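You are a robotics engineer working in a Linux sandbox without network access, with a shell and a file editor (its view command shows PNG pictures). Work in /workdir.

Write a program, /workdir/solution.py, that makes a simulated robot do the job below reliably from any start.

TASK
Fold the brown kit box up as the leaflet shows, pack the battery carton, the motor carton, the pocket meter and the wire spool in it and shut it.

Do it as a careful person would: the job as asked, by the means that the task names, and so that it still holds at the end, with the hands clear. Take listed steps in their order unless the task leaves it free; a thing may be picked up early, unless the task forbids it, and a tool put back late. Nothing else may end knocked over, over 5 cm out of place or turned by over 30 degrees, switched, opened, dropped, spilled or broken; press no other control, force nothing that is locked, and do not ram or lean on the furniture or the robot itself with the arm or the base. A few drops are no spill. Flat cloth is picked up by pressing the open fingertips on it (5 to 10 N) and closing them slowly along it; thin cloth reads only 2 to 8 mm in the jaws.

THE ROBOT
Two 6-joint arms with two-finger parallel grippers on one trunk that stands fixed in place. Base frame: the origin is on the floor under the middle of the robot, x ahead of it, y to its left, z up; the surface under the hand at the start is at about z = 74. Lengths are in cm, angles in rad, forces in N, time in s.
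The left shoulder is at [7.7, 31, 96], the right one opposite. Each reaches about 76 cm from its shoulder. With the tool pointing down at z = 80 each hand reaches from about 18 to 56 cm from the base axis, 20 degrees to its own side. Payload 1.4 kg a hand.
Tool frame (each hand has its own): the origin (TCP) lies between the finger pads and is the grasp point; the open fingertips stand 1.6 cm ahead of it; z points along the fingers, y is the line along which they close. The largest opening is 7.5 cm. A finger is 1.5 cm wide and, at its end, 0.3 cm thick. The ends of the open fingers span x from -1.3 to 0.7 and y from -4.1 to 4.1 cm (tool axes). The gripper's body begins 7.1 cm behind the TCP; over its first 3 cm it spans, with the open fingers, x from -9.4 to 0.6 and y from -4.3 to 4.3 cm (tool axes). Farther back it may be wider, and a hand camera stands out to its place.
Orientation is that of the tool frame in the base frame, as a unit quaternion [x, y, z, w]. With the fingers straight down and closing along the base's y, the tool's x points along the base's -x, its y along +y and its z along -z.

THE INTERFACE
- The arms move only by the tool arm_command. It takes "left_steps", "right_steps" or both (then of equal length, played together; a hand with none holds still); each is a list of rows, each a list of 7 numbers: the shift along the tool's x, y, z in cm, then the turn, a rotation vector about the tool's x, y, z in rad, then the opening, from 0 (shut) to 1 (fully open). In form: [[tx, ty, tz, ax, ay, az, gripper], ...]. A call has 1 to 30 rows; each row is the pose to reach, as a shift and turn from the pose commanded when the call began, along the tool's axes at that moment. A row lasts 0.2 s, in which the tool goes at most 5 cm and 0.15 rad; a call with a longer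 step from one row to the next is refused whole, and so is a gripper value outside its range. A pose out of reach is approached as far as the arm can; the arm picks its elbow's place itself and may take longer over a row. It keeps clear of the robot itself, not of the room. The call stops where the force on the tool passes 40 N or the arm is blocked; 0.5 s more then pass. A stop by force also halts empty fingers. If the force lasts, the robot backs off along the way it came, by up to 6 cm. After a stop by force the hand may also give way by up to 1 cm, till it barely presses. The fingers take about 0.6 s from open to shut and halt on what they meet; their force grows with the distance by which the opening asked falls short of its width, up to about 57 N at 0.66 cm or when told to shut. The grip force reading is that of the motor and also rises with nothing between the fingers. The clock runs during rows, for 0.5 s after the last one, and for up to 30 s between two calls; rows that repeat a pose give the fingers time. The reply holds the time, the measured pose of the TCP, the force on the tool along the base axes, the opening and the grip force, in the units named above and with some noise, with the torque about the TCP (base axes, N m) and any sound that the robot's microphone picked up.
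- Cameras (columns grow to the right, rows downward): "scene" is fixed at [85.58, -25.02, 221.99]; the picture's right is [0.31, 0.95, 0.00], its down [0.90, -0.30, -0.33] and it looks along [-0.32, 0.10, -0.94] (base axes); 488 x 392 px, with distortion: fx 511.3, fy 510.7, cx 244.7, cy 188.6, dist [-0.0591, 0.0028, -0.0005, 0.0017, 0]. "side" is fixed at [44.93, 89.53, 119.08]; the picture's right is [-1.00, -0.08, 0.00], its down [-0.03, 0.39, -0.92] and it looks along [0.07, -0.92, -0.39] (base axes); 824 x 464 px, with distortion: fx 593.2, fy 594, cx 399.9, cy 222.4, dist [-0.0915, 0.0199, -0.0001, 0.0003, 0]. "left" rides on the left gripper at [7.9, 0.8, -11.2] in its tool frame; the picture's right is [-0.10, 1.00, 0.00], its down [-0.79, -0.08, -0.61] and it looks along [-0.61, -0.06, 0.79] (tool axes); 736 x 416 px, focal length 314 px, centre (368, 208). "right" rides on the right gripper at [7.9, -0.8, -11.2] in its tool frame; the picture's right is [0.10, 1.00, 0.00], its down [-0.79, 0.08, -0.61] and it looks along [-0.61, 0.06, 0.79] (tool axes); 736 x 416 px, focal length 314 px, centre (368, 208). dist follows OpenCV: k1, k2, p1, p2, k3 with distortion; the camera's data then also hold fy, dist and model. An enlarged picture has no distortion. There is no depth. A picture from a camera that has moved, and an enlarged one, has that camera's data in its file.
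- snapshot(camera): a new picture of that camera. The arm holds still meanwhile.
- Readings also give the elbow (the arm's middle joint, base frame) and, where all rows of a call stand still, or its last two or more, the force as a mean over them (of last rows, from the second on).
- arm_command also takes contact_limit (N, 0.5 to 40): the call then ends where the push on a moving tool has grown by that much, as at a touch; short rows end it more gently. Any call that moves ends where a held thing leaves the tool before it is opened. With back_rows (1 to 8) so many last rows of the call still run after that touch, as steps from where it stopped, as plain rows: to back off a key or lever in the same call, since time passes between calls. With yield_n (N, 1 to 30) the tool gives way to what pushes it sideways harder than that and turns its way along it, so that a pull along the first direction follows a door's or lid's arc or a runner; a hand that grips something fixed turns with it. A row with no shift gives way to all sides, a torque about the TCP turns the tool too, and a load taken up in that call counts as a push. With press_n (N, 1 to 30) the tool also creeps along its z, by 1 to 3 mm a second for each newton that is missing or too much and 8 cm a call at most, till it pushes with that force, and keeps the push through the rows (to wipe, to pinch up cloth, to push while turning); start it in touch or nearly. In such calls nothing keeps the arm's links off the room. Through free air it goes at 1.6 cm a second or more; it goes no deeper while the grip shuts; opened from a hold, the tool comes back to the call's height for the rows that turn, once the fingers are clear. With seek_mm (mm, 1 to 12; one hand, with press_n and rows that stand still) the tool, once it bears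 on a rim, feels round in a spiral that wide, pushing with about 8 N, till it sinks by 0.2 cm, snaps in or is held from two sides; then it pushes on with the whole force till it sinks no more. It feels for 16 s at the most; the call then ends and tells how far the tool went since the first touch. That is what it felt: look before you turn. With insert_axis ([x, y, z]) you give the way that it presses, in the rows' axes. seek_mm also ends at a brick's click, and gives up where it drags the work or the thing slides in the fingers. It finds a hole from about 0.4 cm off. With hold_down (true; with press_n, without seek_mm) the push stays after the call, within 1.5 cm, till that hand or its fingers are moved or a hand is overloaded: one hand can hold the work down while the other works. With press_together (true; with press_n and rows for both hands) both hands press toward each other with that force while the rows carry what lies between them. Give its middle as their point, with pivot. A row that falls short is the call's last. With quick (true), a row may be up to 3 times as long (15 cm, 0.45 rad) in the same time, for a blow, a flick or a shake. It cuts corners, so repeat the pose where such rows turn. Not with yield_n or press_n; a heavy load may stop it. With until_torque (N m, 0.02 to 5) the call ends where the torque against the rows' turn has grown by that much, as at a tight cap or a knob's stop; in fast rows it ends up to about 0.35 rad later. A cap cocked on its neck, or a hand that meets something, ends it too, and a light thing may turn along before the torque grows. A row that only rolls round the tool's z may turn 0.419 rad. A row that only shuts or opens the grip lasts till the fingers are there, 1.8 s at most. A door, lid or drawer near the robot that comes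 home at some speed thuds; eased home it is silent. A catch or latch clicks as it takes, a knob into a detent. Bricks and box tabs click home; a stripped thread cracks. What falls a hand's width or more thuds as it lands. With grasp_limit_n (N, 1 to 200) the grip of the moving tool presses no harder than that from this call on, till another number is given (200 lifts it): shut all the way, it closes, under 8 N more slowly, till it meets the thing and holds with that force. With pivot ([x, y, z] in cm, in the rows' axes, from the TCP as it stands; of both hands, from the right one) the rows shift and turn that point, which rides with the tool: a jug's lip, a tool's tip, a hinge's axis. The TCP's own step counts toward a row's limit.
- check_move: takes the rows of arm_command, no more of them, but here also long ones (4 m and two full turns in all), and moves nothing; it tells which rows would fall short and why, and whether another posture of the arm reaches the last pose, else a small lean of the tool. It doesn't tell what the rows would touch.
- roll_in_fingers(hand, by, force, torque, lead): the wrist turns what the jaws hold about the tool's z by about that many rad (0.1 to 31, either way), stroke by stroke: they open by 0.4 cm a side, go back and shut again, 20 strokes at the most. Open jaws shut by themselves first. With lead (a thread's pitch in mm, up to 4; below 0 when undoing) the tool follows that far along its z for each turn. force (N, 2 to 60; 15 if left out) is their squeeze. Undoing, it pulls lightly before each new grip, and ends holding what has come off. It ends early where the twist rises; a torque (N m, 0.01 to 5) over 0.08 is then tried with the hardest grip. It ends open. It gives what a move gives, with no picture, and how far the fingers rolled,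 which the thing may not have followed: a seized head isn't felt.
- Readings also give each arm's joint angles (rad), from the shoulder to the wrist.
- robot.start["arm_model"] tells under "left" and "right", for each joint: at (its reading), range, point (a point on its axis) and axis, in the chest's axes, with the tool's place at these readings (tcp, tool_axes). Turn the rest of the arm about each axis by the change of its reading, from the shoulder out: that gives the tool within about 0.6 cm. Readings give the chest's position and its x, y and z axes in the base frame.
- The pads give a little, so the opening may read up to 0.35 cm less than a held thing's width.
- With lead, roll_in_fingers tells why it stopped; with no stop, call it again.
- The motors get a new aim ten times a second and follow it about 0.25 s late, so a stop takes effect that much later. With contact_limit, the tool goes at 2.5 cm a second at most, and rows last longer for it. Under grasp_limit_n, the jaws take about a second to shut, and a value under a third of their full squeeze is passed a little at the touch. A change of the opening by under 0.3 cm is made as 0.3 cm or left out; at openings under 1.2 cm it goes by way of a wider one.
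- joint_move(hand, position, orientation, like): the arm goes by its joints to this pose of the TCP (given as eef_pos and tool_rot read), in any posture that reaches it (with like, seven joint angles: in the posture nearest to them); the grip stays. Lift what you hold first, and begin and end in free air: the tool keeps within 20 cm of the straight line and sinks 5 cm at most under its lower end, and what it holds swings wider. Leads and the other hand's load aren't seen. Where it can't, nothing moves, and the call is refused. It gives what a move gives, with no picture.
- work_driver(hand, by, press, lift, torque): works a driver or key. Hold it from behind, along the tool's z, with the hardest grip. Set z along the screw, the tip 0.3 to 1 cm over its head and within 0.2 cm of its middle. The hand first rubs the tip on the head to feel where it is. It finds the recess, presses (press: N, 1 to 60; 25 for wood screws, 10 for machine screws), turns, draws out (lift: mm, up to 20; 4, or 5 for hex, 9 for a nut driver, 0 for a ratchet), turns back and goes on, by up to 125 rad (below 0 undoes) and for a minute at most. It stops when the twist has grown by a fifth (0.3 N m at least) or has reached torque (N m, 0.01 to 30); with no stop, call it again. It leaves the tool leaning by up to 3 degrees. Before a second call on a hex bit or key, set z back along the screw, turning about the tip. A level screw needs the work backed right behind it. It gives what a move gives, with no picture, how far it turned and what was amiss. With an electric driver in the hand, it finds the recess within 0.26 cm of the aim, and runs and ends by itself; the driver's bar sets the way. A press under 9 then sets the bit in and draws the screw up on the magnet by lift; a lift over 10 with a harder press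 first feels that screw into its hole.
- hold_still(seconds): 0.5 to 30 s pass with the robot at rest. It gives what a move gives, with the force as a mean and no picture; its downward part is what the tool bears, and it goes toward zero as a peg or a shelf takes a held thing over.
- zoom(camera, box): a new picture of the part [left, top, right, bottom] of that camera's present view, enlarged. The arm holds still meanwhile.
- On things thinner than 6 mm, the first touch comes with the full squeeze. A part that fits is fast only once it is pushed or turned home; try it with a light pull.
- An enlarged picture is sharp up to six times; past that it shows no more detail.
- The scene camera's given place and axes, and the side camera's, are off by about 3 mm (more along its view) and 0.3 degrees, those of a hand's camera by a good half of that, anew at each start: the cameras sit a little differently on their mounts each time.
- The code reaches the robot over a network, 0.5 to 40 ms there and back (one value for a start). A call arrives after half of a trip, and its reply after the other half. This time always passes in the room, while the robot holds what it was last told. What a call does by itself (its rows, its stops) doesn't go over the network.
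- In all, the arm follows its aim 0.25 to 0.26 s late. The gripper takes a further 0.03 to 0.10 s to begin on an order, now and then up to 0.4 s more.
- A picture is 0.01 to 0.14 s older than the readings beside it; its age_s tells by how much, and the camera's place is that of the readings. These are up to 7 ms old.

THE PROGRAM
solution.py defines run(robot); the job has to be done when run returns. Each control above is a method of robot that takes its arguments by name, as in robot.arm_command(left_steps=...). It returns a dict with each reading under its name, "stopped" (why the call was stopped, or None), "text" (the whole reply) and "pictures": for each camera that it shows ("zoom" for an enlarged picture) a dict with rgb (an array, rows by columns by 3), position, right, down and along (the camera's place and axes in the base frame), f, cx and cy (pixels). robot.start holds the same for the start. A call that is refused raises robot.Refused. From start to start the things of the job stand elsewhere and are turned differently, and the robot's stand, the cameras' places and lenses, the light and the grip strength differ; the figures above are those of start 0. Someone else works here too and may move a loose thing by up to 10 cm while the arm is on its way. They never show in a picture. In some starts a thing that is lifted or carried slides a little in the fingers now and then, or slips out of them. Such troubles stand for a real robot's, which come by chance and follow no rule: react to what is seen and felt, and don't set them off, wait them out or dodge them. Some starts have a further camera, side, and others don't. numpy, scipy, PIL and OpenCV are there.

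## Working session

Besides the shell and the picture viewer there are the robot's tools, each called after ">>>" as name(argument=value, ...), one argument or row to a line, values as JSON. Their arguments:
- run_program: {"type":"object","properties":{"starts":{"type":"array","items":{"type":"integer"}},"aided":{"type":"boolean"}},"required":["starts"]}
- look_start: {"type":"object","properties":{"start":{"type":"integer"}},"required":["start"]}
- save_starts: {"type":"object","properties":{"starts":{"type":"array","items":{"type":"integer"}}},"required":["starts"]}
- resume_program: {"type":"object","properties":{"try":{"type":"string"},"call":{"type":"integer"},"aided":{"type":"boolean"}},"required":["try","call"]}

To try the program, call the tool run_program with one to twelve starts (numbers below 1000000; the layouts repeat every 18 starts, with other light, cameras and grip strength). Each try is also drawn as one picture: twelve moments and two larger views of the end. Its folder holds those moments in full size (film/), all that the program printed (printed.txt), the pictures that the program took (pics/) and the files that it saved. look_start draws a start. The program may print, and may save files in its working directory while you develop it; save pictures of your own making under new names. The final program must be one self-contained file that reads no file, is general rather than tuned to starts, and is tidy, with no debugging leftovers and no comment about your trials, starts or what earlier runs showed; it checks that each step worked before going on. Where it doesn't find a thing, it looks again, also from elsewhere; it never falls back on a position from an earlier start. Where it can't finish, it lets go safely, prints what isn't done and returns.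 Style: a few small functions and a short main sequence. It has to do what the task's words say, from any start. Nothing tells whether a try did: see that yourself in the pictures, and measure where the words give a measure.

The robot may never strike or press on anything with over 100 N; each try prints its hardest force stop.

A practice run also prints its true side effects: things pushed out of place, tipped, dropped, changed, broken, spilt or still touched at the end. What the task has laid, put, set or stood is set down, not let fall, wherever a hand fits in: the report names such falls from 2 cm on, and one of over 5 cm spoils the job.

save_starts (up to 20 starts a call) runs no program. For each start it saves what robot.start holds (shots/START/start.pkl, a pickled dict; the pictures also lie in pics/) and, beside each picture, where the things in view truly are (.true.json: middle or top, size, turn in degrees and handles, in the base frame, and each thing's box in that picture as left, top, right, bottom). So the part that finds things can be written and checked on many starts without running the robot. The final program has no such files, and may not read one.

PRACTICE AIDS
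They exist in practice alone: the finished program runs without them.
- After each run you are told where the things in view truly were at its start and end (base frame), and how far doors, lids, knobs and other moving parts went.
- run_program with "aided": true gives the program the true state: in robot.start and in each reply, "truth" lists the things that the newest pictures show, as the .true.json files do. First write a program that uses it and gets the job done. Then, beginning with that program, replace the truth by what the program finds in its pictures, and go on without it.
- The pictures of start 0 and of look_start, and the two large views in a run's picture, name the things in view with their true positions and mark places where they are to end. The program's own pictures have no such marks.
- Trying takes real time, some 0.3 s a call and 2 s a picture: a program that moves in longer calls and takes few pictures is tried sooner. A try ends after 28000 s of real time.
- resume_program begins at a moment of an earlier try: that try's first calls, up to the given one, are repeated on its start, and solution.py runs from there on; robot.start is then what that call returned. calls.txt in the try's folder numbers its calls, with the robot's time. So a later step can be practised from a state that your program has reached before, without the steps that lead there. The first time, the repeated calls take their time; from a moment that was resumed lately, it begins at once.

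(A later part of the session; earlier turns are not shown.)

```bash
cd /workdir; ls; ls src dev; wc -l src/* dev/*.py; cat src/a_core.py
```

```text
L
dev
mk
pics
runs
shots
solution.py
src
start0
tmp
dev:
aik.py
base0.py
base1.py
base2.py
cals.py
clear.py
comp.py
dry.py
e1.py
e10.py
e11.py
e12.py
e2.py
e3.py
e4.py
e5.py
e6.py
e7.py
e8.py
e9.py
f1.py
f2.py
feas.py
fitcal.py
fitcal2.py
g1.py
g2.py
g3.py
g4.py
g5.py
g6.py
g7.py
g8.py
h1.py
h2.py
h3.py
h4.py
i1.py
i2.py
i3.py
i4.py
j1.py
j2.py
j3.py
j4.py
k1.py
k2.py
k3.py
k4.py
kin.py
outline.py
pre.py
rec.py
viz.py

src:
a_core.py
b_see.py
c_cal.py
   361 src/a_core.py
   177 src/b_see.py
   106 src/c_cal.py
    22 dev/aik.py
    49 dev/base0.py
   100 dev/base1.py
   134 dev/base2.py
     3 dev/cals.py
    25 dev/clear.py
    21 dev/comp.py
    56 dev/dry.py
    18 dev/e1.py
    20 dev/e10.py
    34 dev/e11.py
    23 dev/e12.py
    36 dev/e2.py
    22 dev/e3.py
    20 dev/e4.py
    20 dev/e5.py
    16 dev/e6.py
    22 dev/e7.py
     8 dev/e8.py
    23 dev/e9.py
    44 dev/f1.py
    53 dev/f2.py
    22 dev/feas.py
    56 dev/fitcal.py
    40 dev/fitcal2.py
    18 dev/g1.py
    26 dev/g2.py
    19 dev/g3.py
    11 dev/g4.py
     4 dev/g5.py
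    16 dev/g6.py
    17 dev/g7.py
    12 dev/g8.py
    18 dev/h1.py
    19 dev/h2.py
    34 dev/h3.py
     3 dev/h4.py
     3 dev/i1.py
    16 dev/i2.py
     4 dev/i3.py
    15 dev/i4.py
     2 dev/j1.py
     2 dev/j2.py
     2 dev/j3.py
     2 dev/j4.py
    33 dev/k1.py
    30 dev/k2.py
    30 dev/k3.py
    31 dev/k4.py
    31 dev/kin.py
     3 dev/outline.py
   341 dev/pre.py
    20 dev/rec.py
    24 dev/viz.py
  2317 total
"""Fold the kit box as the leaflet shows, pack the four things in it and shut it.

Lengths are in cm, forces in N, moments in N cm and angles in degrees. Goals are given in a frame
that stands on the table. The box's frame has its origin in the middle of the floor, y toward the
front wall and x toward the side that is far from the robot.
"""
from dataclasses import dataclass, field, replace

import cv2
import numpy as np
from scipy.optimize import least_squares
from scipy.spatial.transform import Rotation

DEG = np.pi / 180
X, Y, Z = np.eye(3)
TABLE_Z = 74.0
DOWN = np.diag([-1.0, 1.0, -1.0])                   # fingers straight down, closing along y
TIP = (0.1, 0.0, 1.8)                               # between the fingertips, in the tool's frame
OPEN = 7.5
JOINTS = [0, 1, 3, 4, 5, 6]
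STIFFNESS = np.array([80, 80, 80, 10, 10, 10.0])    # of the joints, N m per rad
HULL = np.array([(0, 4, 1.8), (0, -4, 1.8), (-9.4, 4.3, -7), (-9.4, -4.3, -7), (0.6, 4.3, -7),
                 (0.6, -4.3, -7), (10, 0, -11), (-7.5, 0, -17), (-4.4, 0, -20)])
PARK = {'left': (27, 44, 20), 'right': (25, -52, 20)}


class Trouble(Exception):
    """A step did not come out as it should."""


# ---------------------------------------------------------------- geometry

def turn(axis, degrees=1 / DEG):
    return cv2.Rodrigues(np.asarray(axis, float) * degrees * DEG)[0]


def rx(degrees):
    return turn(X, degrees)


def ry(degrees):
    return turn(Y, degrees)


def rz(degrees):
    return turn(Z, degrees)


def rotvec(R):
    return Rotation.from_matrix(R).as_rotvec()


def sin(degrees):
    return np.sin(degrees * DEG)


def cos(degrees):
    return np.cos(degrees * DEG)


def bearing(across, along):
    return np.arctan2(across, along) / DEG


def length(v):
    return np.linalg.norm(v, axis=-1)


class Frame:
    """A place and heading on the table."""

    def __init__(self, x, y, yaw):
        self.x, self.y, self.yaw = x, y, yaw
        self.origin, self.R = np.array([x, y, TABLE_Z]), rz(yaw)

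    def world(self, p):
        return self.origin + np.asarray(p, float) @ self.R.T

    def local(self, p):
        return (p - self.origin) @ self.R

    def shifted(self, x, y, yaw=0):
        return Frame(*self.world((x, y, 0))[:2], self.yaw + yaw)

    def near(self, other, distance, degrees):
        return length(self.origin - other.origin) < distance and abs(self.yaw - other.yaw) < degrees


TABLE = Frame(0, 0, 0)


@dataclass
class Goal:
    """The tool's point `point` stands at `p`; there it exerts the force F and the moment M."""
    p: np.ndarray
    R: np.ndarray
    gap: float = 0.0
    F: np.ndarray = field(default=(0, 0, 0))
    M: np.ndarray = field(default=(0, 0, 0))
    point: np.ndarray = field(default=TIP)

    def __post_init__(self):
        self.p, self.F, self.M, self.point = (np.array(v, float) for v in (self.p, self.F, self.M, self.point))

    def but(self, **changes):
        return replace(self, **changes)

    def by(self, *shift, **changes):
        return replace(self, p=self.p + shift, **changes)

    def slack(self, **changes):
        return replace(self, F=(0, 0, 0), M=(0, 0, 0), **changes)

    def above(self, z):
        return self.slack(p=(*self.p[:2], max(z, self.p[2])))

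    def about(self, point):
        """The same goal, told for another point of the tool."""
        d = self.R @ (point - self.point)
        return replace(self, p=self.p + d, M=self.M - np.cross(d, self.F), point=point)

    def moved(self, R, shift):
        return replace(self, p=R @ self.p + shift, R=R @ self.R, F=R @ self.F, M=R @ self.M)


# ---------------------------------------------------------------- arms

class Arm:
    """Kinematics of one arm, with the errors that the calibration finds."""

    def __init__(self, hand, start):
        model, chest = start['arm_model'][hand], np.array(start['chest position'])
        self.zero, self.limits = np.array(model['at'])[JOINTS], np.array(model['range'])[JOINTS]
        self.points, self.axes = np.array(model['point'])[JOINTS] + chest, np.array(model['axis'])[JOINTS]
        self.axes /= length(self.axes)[:, None]
        self.tcp = np.array(model['tcp']) + chest
        self.tool = Rotation.from_matrix(np.array(model['tool_axes']).T).as_matrix()
        self.errors = np.zeros((4, 6))      # joint offsets, sag, the stand's pose, the camera's mount
        self.q = self.sent = self.zero      # the goal's joint angles, and those last commanded
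        self.trim = np.zeros(6)             # added to the command against the joints' friction
        self.goal = Goal(self.tcp, self.tool, OPEN, point=(0, 0, 0))

    def nominal(self, q):
        """The TCP's place and axes as they would be read, and the joints' axes and places."""
        R, t, axes, points = np.eye(3), np.zeros(3), [], []
        for axis, point, angle in zip(self.axes, self.points, q - self.zero):
            axes.append(R @ axis)
            points.append(R @ point + t)
            Q = turn(axis * angle)
            R, t = R @ Q, t + R @ (point - Q @ point)
        return R @ self.tcp + t, R @ self.tool, np.array(axes), np.array(points)

    def weight(self, q):
        """Rough torque of the arm's own weight on each joint."""
        p, R, axes, points = self.nominal(q)
        centres = [*(points[1:4] + points[2:5]) / 2, p + R @ (-4.4, 0, -10)]
        torque = np.zeros(6)
        for centre, kg, n in zip(centres, (1.47, 0.98, 0.5, 1.0), (2, 3, 4, 6)):
            d = centre - points[:n]
            torque[:n] += 0.0981 * kg * (axes[:n, 1] * d[:, 0] - axes[:n, 0] * d[:, 1])
        return torque

    def actual(self, q):
        """Like `nominal`, but where the hand truly is."""
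        offset, sag, stand, _ = self.errors
        p, R, axes, points = self.nominal(q + DEG * (offset + sag * self.weight(q) * (1, .1, .1, 1, 1, 1)))
        Q = turn(stand[:3], 1)
        return self.points[0] + Q @ (p - self.points[0]) + stand[3:] / 2, Q @ R, axes, points

    def solve(self, goal, q, margin=0.02):
        """Joint angles near q for a goal in the base frame, or None."""
        for _ in range(40):
            p, R, axes, points = self.actual(q)
            error = np.r_[goal.p - goal.R @ goal.point - p, 20 * rotvec(goal.R @ R.T)]
            if length(error) < 0.01:
                break
            J = np.vstack([np.cross(axes, p - points).T, 20 * axes.T])
            step = np.linalg.solve(J.T @ J + 0.5 * np.eye(6), J.T @ error)
            q = np.clip(q + step * min(1, 0.4 / abs(step).max()), *(self.limits + (margin, -margin)).T)
        return q if length(error) < 0.3 else None

    def posture(self, goal, margin=0.02):
        """Joint angles for a goal that may be far from the present pose, or None."""
        for roll in (0, 1.5, -1.5):
            q = self.solve(goal, np.array([0, 0.7, 1.4, 0.9, 1.57, roll]), margin)
            if q is not None and q[2] > 0.45:
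                return q
        return None

    def command(self, q, goal):
        """Joint angles to command so that the soft joints exert the goal's force and moment."""
        _, _, axes, points = self.actual(q)
        return q + self.trim + (np.cross(axes, goal.p - points) @ goal.F + axes @ goal.M) / 100 / STIFFNESS

    def hull(self, q):
        p, R = self.actual(q)[:2]
        return p + HULL @ R.T

    def rows(self, path):
        """Rows of arm_command for a list of (joint angles, gap)."""
        p0, R0 = self.nominal(self.sent)[:2]
        poses = [(*self.nominal(step[:6])[:2], step[6]) for step in path]
        self.sent = path[-1][:6]
        return [np.r_[(p - p0) @ R0, rotvec(R0.T @ R), np.clip(gap / OPEN, 0, 1)].tolist() for p, R, gap in poses]

    def rows_needed(self, q0, q1, cm=4.6, rad=0.14):
        (p0, R0), (p1, R1) = self.nominal(q0[:6])[:2], self.nominal(q1[:6])[:2]
        return int(np.ceil(max(1, length(p1 - p0) / cm, length(rotvec(R0.T @ R1)) / rad)))


class Bot:
    """Moves the hands to goals in `frame` and takes pictures."""

    def __init__(self, robot):
        self.robot, self.reading, self.heard = robot, robot.start, ''
        self.arms = {hand: Arm(hand, robot.start) for hand in ('left', 'right')}
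        self.frame = self.box = TABLE
        self.scene_error = np.eye(3), np.zeros(3)

    def joints(self, hand):
        return np.array(self.reading[hand + '_joint angles'])[JOINTS]

    def gap(self, hand):
        return self.reading[hand + '_finger_gap']

    def goal(self, hand):
        """The hand's last goal, in the present frame."""
        return self.arms[hand].goal.moved(self.frame.R.T, self.frame.local(0))

    def where(self, hand, point=None):
        """Where a point of the tool (by default the last goal's) truly is, in the present frame."""
        p, R = self.arms[hand].actual(self.joints(hand))[:2]
        return self.frame.local(p + R @ (self.arms[hand].goal.point if point is None else point))

    def to_world(self, goal):
        return goal.moved(self.frame.R, self.frame.origin)

    def reaches(self, hand, *goals, margin=0.06):
        return all(self.arms[hand].posture(self.to_world(goal), margin) is not None for goal in goals)

    def line(self, hand, goals, speed, spin):
        """(joint angles, goal) for every 0.2 s of a straight way through the goals."""
        arm = self.arms[hand]
        a, q, path = arm.goal, arm.q, []
        for b in map(self.to_world, goals if isinstance(goals, list) else [goals]):
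            a = a.about(b.point)
            twist = rotvec(a.R.T @ b.R)
            n = max(1, length(b.p - a.p) * 5 / speed, length(twist) * 5 / spin / DEG, length(b.F - a.F) / 4)
            for t in np.linspace(0, 1, int(np.ceil(n)) + 1)[1:]:
                mix = {k: (1 - t) * getattr(a, k) + t * getattr(b, k) for k in ('p', 'gap', 'F', 'M')}
                goal = b.but(R=a.R @ turn(twist * t), **mix)
                q = arm.solve(goal, q)
                if q is None:
                    raise Trouble(f'the {hand} hand cannot reach {goal.p.round(1)}')
                path.append((q, goal))
            a = b
        return path

    def move(self, hand, goals, other=None, speed=15, spin=35, hold=0, grip=None):
        """Move a hand straight through its goals, and with it the other hand through `other`."""
        paths = {hand: self.line(hand, goals, speed, spin)}
        if other is not None:
            paths[opposite(hand)] = self.line(opposite(hand), other, speed, spin)
        n = max(map(len, paths.values()))
        self.play({h: [path[min(len(path), -(-k * len(path) // n)) - 1] for k in range(1, n + hold + 1)]
                   for h, path in paths.items()}, grip)
        return self.gap(hand)

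    def play(self, paths, grip=None):
        steps = {h: [np.r_[self.arms[h].sent, self.arms[h].goal.gap]] for h in paths}
        for stage in zip(*paths.values()):
            ends = {h: np.r_[self.arms[h].command(q, goal), goal.gap] for h, (q, goal) in zip(paths, stage)}
            n = max(self.arms[h].rows_needed(steps[h][-1], ends[h]) for h in paths)
            for h in paths:
                steps[h] += list(np.linspace(steps[h][-1], ends[h], n + 1)[1:])
        for h in paths:
            self.arms[h].q, self.arms[h].goal = paths[h][-1]
        extra = {'grasp_limit_n': grip} if grip else {}
        for first in range(1, len(steps[h]), 30):
            self.reading = self.robot.arm_command(
                **{h + '_steps': self.arms[h].rows(steps[h][first:first + 30]) for h in paths}, **extra)
            self.heard += ''.join(line for line in self.reading['text'].split('\n') if 'heard' in line)
            if self.reading['stopped'] or 'out of reach' in self.reading['text']:
                return self.halted(paths, grip)

    def halted(self, paths, grip):
        """After a stop the command is where the hand stands; card that slips from a pad is no cause to give up."""
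        for h in paths:
            self.arms[h].sent = self.joints(h)
        if 'left the tool' in str(self.reading['stopped']):
            return self.play({h: path[-1:] * 2 for h, path in paths.items()}, grip)
        for h in paths:
            arm = self.arms[h]
            arm.q, arm.goal = arm.sent, Goal(*arm.actual(arm.sent)[:2], arm.goal.gap, point=(0, 0, 0))
        raise Trouble(self.reading['stopped'] or 'a pose was out of reach')

    def swing(self, hand, goal, floor=0):
        """Go to a goal through free air by the joints, with the fingertips not below `floor`."""
        arm, goal = self.arms[hand], self.to_world(goal)
        start, end = arm.goal.about(goal.point), arm.posture(goal)
        if end is None:
            raise Trouble(f'the {hand} hand cannot reach {goal.p.round(1)}')
        arm.trim, path = np.zeros(6), []
        for t in np.linspace(0, 1, arm.rows_needed(arm.q, end, 3.5, 0.125) + 1)[1:]:
            q = arm.q + t * (end - arm.q)
            p, R = arm.actual(q)[:2]
            step = Goal(p + R @ goal.point, R, start.gap + t * (goal.gap - start.gap), point=goal.point)
            lifted = arm.solve(step.above(TABLE_Z + floor), q)
            path.append((q if lifted is None else lifted, step))
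        self.play({hand: path + [(end, goal)]})

    def rise(self, hand, z):
        here = self.goal(hand).about(np.array(TIP))
        if here.p[2] < z - 0.3:
            self.move(hand, [here.slack(), here.above(z)])

    def hop(self, hand, goal, z=8):
        """Go up to the height z, over and down to the goal."""
        self.rise(hand, z)
        self.swing(hand, goal.above(z), z)
        if goal.p[2] < z:
            self.move(hand, goal)

    def settle(self, hand, within=0.08):
        """Take out what the joints' friction leaves between a free hand and its goal."""
        arm = self.arms[hand]
        for _ in range(4):
            if length(self.where(hand) - self.goal(hand).p) < within:
                break
            arm.trim = np.clip(arm.trim + 0.8 * (arm.q - self.joints(hand)), -0.04, 0.04)
            self.move(hand, self.goal(hand))

    def park(self, *hands):
        frame, self.frame = self.frame, TABLE
        for hand in hands or self.arms:
            self.rise(hand, 9)
            self.swing(hand, Goal(PARK[hand], DOWN, self.arms[hand].goal.gap), 9)
        self.frame = frame

    def wait(self, seconds):
        self.reading = self.robot.hold_still(seconds=seconds)

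    def hand_picture(self, hand):
        picture = self.robot.snapshot(camera=hand)['pictures'][hand]
        return hand_camera(self.arms[hand], self.joints(hand), picture)

    def scene_picture(self, centre, radius):
        """An enlarged picture from above of the table round `centre`."""
        camera = self.robot.start['pictures']['scene']
        height, width = camera['rgb'].shape[:2]
        half = min(radius * camera['f'] / ((centre - camera['position']) @ camera['along']), height / 2 - 1)
        half = np.array([half * width / height, half])
        middle = np.clip(project(camera, centre), half, (width, height) - half)
        box = np.r_[middle - half, middle + half].astype(int).tolist()
        return moved_camera(self.robot.zoom(camera='scene', box=box)['pictures']['zoom'], *self.scene_error)


def opposite(hand):
    return 'left' if hand == 'right' else 'right'
```

```bash
cd /workdir; cat src/b_see.py src/c_cal.py
```

```text
# ---------------------------------------------------------------- cameras

def project(camera, points):
    d = np.asarray(points) - camera['position']
    depth = np.maximum(d @ camera['along'], 1e-3)
    x, y = d @ camera['right'] / depth, d @ camera['down'] / depth
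    if 'dist' in camera:
        k1, k2, p1, p2, k3 = camera['dist']
        r2 = np.minimum(x * x + y * y, 2)
        k = 1 + k1 * r2 + k2 * r2 ** 2 + k3 * r2 ** 3
        x, y = x * k + 2 * p1 * x * y + p2 * (r2 + 2 * x * x), y * k + p1 * (r2 + 2 * y * y) + 2 * p2 * x * y
    return np.stack([camera['cx'] + camera['f'] * x, camera['cy'] + camera.get('fy', camera['f']) * y], -1)


def moved_camera(camera, R, shift):
    return {**camera, 'position': R @ camera['position'] + shift, **{k: R @ camera[k] for k in ('right', 'down', 'along')}}


def hand_camera(arm, q, picture):
    """The picture, with its camera where it truly was."""
    (p0, R0), (p, R), mount = arm.nominal(q)[:2], arm.actual(q)[:2], arm.errors[3]
    Q = R @ turn(mount[:3], 0.2) @ R0.T
    return moved_camera(picture, Q, p + R @ (R0.T @ (picture['position'] - p0) + 0.2 * mount[3:]) - Q @ picture['position'])


def sample(image, pixels):
    """The image's values at the pixels, NaN outside it."""
    flat = pixels.astype(np.float32).reshape(-1, pixels.shape[-2], 2)
    values = cv2.remap(image, flat, None, cv2.INTER_LINEAR, borderValue=(np.nan,) * 4)
    return values.reshape(pixels.shape[:-1] + image.shape[2:])


def table_grid(centre, radius, step, z=0):
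    ticks = np.arange(-round(radius / step), round(radius / step) + 1) * step
    x, y = np.meshgrid(centre[0] + ticks, centre[1] + ticks)
    return np.stack([x, y, 0 * x + TABLE_Z + z], -1)


def smoothed(picture):
    return cv2.GaussianBlur(picture['rgb'].astype(np.float32), (0, 0), 0.8)


# ---------------------------------------------------------------- finding the card by its outline

HALF_BLANK = [(3.02, 19.27), (3.2, 19.58), (6.33, 19.58), (6.5, 19.27), (8.08, 19.27), (8.38, 14.08), (8.77, 14.08),
              (8.96, 14.82), (12.23, 14.82), (13.24, 12.88), (13.24, 8.92), (13.44, 8.92), (13.44, -8.92),
              (13.24, -8.92), (13.24, -12.38), (12.23, -14.35), (8.96, -14.35), (8.27, -14.04), (8.27, -14.62),
              (8.9, -14.75), (10.0, -15.4), (10.75, -16.3), (12.2, -18.98), (12.2, -29.06), (8.27, -30.58),
              (8.27, -31.3), (7.67, -31.3), (6.54, -35.25)]
BLANK = np.array(HALF_BLANK + [(-x, y) for x, y in HALF_BLANK[::-1]])


def outline(corners, height, keep=lambda x, y: True):
    """Rows of (point, direction, outward normal) along a clockwise outline."""
    rows = []
    for a, b in zip(corners, np.roll(corners, -1, 0)):
        d = (b - a) / length(b - a)
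        if length(b - a) > 1.2:
            rows += [((*a + t * d, height), (*d, 0), (-d[1], d[0], 0))
                     for t in np.arange(0.4, length(b - a) - 0.3, 0.4) if keep(*a + t * d)]
    return np.array(rows)


FLAT = outline(BLANK, 0.28, lambda x, y: not (7.5 < abs(x) < 9.5 and 13.5 < abs(y) < 15.5))
ENDS = outline(BLANK, 0.28, lambda x, y: y < -15 or y > 15.5)
LID = outline(BLANK, 0.28, lambda x, y: y < -15)
TRAY = outline(np.array([(-8.79, 9.29), (8.79, 9.29), (8.79, -8.9), (-8.79, -8.9)]), 5.0, lambda x, y: y > -8)


def placed(edges, frame, camera):
    """The outline in the base frame; of a face that is turned to the camera, it is the foot that shows."""
    edges = edges @ frame.R.T
    edges[:, 0] += frame.origin
    facing = ((camera['position'] - edges[:, 0]) * edges[:, 2]).sum(1) > 0
    edges[facing, 0, 2] = TABLE_Z
    return edges


def brownness(picture):
    rgb = smoothed(picture)
    return np.where(rgb[..., 0] > 35, (rgb[..., 0] - rgb[..., 2]) / (rgb[..., 0] + rgb[..., 2] + 20), np.nan)


def search_outline(picture, edges, guess, radius, yaws):
    """The frame, to about 0.5 cm, at which the outline best follows the picture's brown edges."""
    step, reach = 0.5, 76
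    grid = table_grid(guess.origin, radius + reach * step, step)
    brown = sample(brownness(picture), project(picture, grid))
    slope = np.nan_to_num(np.stack(np.gradient(brown)[::-1], -1))
    slope = cv2.GaussianBlur(slope / np.maximum(1, length(slope) / 0.06)[..., None], (0, 0), 1.3)
    best = -np.inf, guess
    for yaw in guess.yaw + yaws:
        points, _, normals = placed(edges, Frame(guess.x, guess.y, yaw), picture).transpose(1, 0, 2)
        rays = points - picture['position']
        cells = ((points + rays * (TABLE_Z - points[:, 2:]) / rays[:, 2:] - guess.origin) / step).round().astype(int)
        pattern = np.zeros((2 * reach + 1, 2 * reach + 1, 2), np.float32)
        np.add.at(pattern, (cells[:, 1] + reach, cells[:, 0] + reach), -normals[:, :2])
        _, score, _, (i, j) = cv2.minMaxLoc(cv2.matchTemplate(slope, pattern, cv2.TM_CCORR))
        if score > best[0]:
            best = score, Frame(*grid[j + reach, i + reach, :2], yaw)
    return best[1]


def find_edges(brown, camera, edges, span):
    """Pixels within `span` of the outline where brown ends, the normals there, and which were found."""
    points, along, outward = edges.transpose(1, 0, 2)
    pixels = project(camera, points)
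    normals = (project(camera, points + 0.05 * along) - pixels)[:, ::-1] * (1, -1)
    normals *= np.sign(((project(camera, points + 0.05 * outward) - pixels) * normals).sum(1))[:, None]
    normals /= length(normals)[:, None] + 1e-12
    ticks = np.arange(-span - 4, span + 4.1, 0.5)
    profile = sample(brown, pixels[:, None] + ticks[:, None] * normals[:, None])
    drop = np.nan_to_num(profile[:, 4:-12] - profile[:, 12:-4])
    row, near = np.arange(len(pixels))[:, None], drop.argmax(1)[:, None] + np.arange(4, 13)
    weight = np.nan_to_num(profile[row, near - 1] - profile[row, near + 1]).clip(0) ** 2
    offset = (weight * ticks[near]).sum(1) / (weight.sum(1) + 1e-9)
    return pixels + offset[:, None] * normals, normals, drop.max(1) > 0.08


def fit_outline(picture, model, size, spans):
    """Fit `model`, which maps `size` numbers of about unit spread to a camera and an outline.

    Returns the numbers, the share of the outline that was seen, and the (points, pixels, normals) of it.
    """
    brown, x = brownness(picture), np.zeros(size)
    for span in spans:
        pixels, normals, found = find_edges(brown, *model(x), span)

        def misses(x):
            camera, edges = model(x)
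            return np.r_[((project(camera, edges[:, 0]) - pixels) * normals).sum(1)[found], x * span / 10]
        x = least_squares(misses, x, loss='cauchy', f_scale=span / 5, x_scale=1.0, diff_step=None).x
    found[found] = abs(misses(x)[:-size]) < 1.2
    return x, found.mean(), (model(x)[1][found, 0], pixels[found], normals[found])


def fit_frame(picture, edges, guess, radius=14, yaws=np.arange(-30, 31, 2)):
    """The frame of the outline in a picture, and the share of the outline that was seen."""
    rough = search_outline(picture, edges, guess, radius, yaws)
    x, share, _ = fit_outline(picture, lambda x: (picture, placed(edges, rough.shifted(*x), picture)), 3, (8, 4, 3))
    return rough.shifted(*x), share


def find_box(bot, edges):
    """Look for the box from above, and if that fails with either hand; it becomes the present frame."""
    middle = edges[:, 0].mean(0)
    for source in ('scene', 'wide', 'right', 'left'):
        if source == 'scene':
            picture = bot.scene_picture(bot.box.world(middle), length(edges[:, 0] - middle).max() + 3)
        elif source == 'wide':
            bot.park()
            picture = bot.scene_picture(bot.box.world(middle), 45)
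        else:
            picture = look_down(bot, source, bot.box.world(middle), 30)
            bot.park(source)
        frame, share = fit_frame(picture, edges, bot.box)
        if share > 0.45:
            bot.frame = bot.box = frame
            return frame
    raise Trouble('the box is not to be seen')


def look_down(bot, hand, spot, distance):
    """A picture of a spot on the table, from as steeply above as the hand's camera gets."""
    arm, frame, bot.frame = bot.arms[hand], bot.frame, TABLE
    heading = bearing(*(spot - arm.points[0])[1::-1])
    for lean in (10, 0, -10, -20, -30):
        R = rz(heading) @ ry(lean) @ DOWN
        goal = Goal(spot - TABLE.origin - R @ (np.array([-0.4, 0, 0.92]) * distance), R, OPEN, point=(7.9, 0, -11.2))
        if bot.reaches(hand, goal):
            break
    bot.rise(hand, 8)
    bot.swing(hand, goal.about(np.array(TIP)), 5)
    bot.frame = frame
    return bot.hand_picture(hand)


# ---------------------------------------------------------------- calibration against the flat blank

def camera_model(picture, frame, degrees, cm):
    """For fit_outline: the blank lies still and the camera turns and shifts."""
    edges = placed(FLAT, frame, picture)

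    def model(x):
        R = turn(x[:3], degrees)
        return moved_camera(picture, R, picture['position'] - R @ picture['position'] + x[3:] * cm), edges
    return model


def find_blank(bot):
    """Find the flat blank, wherever it lies, and correct the scene camera's pose by its known size."""
    bot.box, _ = fit_frame(bot.scene_picture(TABLE.world((42, -15, 0)), 60), FLAT, Frame(42, -10, 0), 32, np.arange(-60, 61, 2))
    find_box(bot, FLAT)
    bot.scene_error = np.eye(3), np.zeros(3)
    picture = bot.scene_picture(bot.box.world((0, -8, 0)), 31)
    x, _, _ = fit_outline(picture, camera_model(picture, bot.box, 0.1, 0.2), 6, (4, 3))
    R = turn(x[:3], 0.1)
    bot.scene_error = R, picture['position'] - R @ picture['position'] + x[3:] * 0.2


def in_free_air(hull, far):
    """Clear of the table and what lies on it, of the robot's front, and of what stands beyond x = far."""
    x, height = hull[:, 0], hull[:, 2] - TABLE_Z
    return height.min() > 6 and ((x > 21) | (height > 20)).all() and (x < far + 0.4 * height).all()


def viewpoints(bot, hand, count):
    """Varied poses over the working area from which the hand's camera sees much of the blank."""
    arm, random, start = bot.arms[hand], np.random.default_rng(1), bot.robot.start
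    points = bot.box.world(FLAT[:, 0])
    far, side = max(points[:, 0].max(), 47), 1 if hand == 'left' else -1
    height, width = start['pictures'][hand]['rgb'].shape[:2]
    for _ in range(6000):
        R = turn([*random.uniform(-0.8, 0.8, 2), 0]) @ rz(random.uniform(-110, 110) - 30 * side) @ DOWN
        goal = Goal(random.uniform((26, side * 12 - 26, TABLE_Z + 7), (50, side * 12 + 20, TABLE_Z + 18)), R, OPEN)
        Q = R @ arm.tool.T
        camera = moved_camera(start['pictures'][hand], Q, goal.p - R @ TIP - Q @ arm.tcp)
        pixels = project(camera, points)
        seen = (pixels > 10).all(1) & (pixels < (width - 10, 0.7 * height)).all(1)
        seen &= length(points - camera['position']) < 2.2 * (camera['position'][2] - TABLE_Z)
        q = arm.posture(goal, 0.12) if seen.mean() > 0.45 else None
        if q is not None and all(in_free_air(arm.hull(s), far) for s in np.linspace(arm.q, q, 8)[1:]):
            yield goal.by(0, 0, -TABLE_Z)
            count -= 1
            if not count:
                return


def fit_arm(arm, views):
    def misses(errors):
        arm.errors = errors.reshape(4, 6)
        each = [((project(hand_camera(arm, q, picture), points) - pixels) * normals).sum(1)
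                for q, picture, (points, pixels, normals) in views]
        return np.concatenate([*each, errors * np.repeat((0.4, 1.2, 1.0, 1.2), 6)])
    arm.errors = least_squares(misses, arm.errors.ravel(), loss='soft_l1', f_scale=1.5, ftol=1e-4).x.reshape(4, 6)


def calibrate_arm(bot, hand):
    """The motors' readings are degrees off: learn where the hand truly is from its camera's views of the blank."""
    arm, views, bot.frame = bot.arms[hand], [], TABLE
    for goal in viewpoints(bot, hand, 16):
        bot.swing(hand, goal)
        bot.wait(0.5)
        q, raw = bot.joints(hand), bot.robot.snapshot(camera=hand)['pictures'][hand]
        picture = hand_camera(arm, q, raw)
        if len(views) < 3:
            seen = search_outline(picture, FLAT, bot.box, 7, np.arange(-12, 13, 2))
            R = bot.box.R @ seen.R.T
            picture = moved_camera(picture, R, bot.box.origin - R @ seen.origin)
        _, share, edges = fit_outline(picture, camera_model(picture, bot.box, 3, 1.5), 6, (16, 8, 4, 3))
        if share > 0.3:
            views.append((q, raw, edges))
            if len(views) in (1, 2, 3, 5, 8):
                fit_arm(arm, views)
    bot.park(hand)
    if len(views) < 8:
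        raise Trouble(f'the {hand} camera does not see the blank')
    fit_arm(arm, views)


def calibrate(bot):
    """Park both hands, find the blank and calibrate each arm; again if the blank was moved meanwhile."""
    for hand, arm in bot.arms.items():
        place = TABLE.world(PARK[hand]) - DOWN @ TIP
        bot.reading = bot.robot.joint_move(hand=hand, position=place.tolist(), orientation=[0, 1, 0, 0])
        arm.goal = Goal(place, DOWN, OPEN, point=(0, 0, 0))
        arm.q = arm.sent = arm.solve(arm.goal, bot.joints(hand))
    find_blank(bot)
    for hand in bot.arms:
        for _ in range(3):
            before = bot.box
            try:
                calibrate_arm(bot, hand)
            except Trouble:
                bot.park(hand)
            else:
                if find_box(bot, FLAT).near(before, 0.15, 0.3):
                    break
            find_box(bot, FLAT)
        else:
            raise Trouble(f'the {hand} arm could not be calibrated')
```

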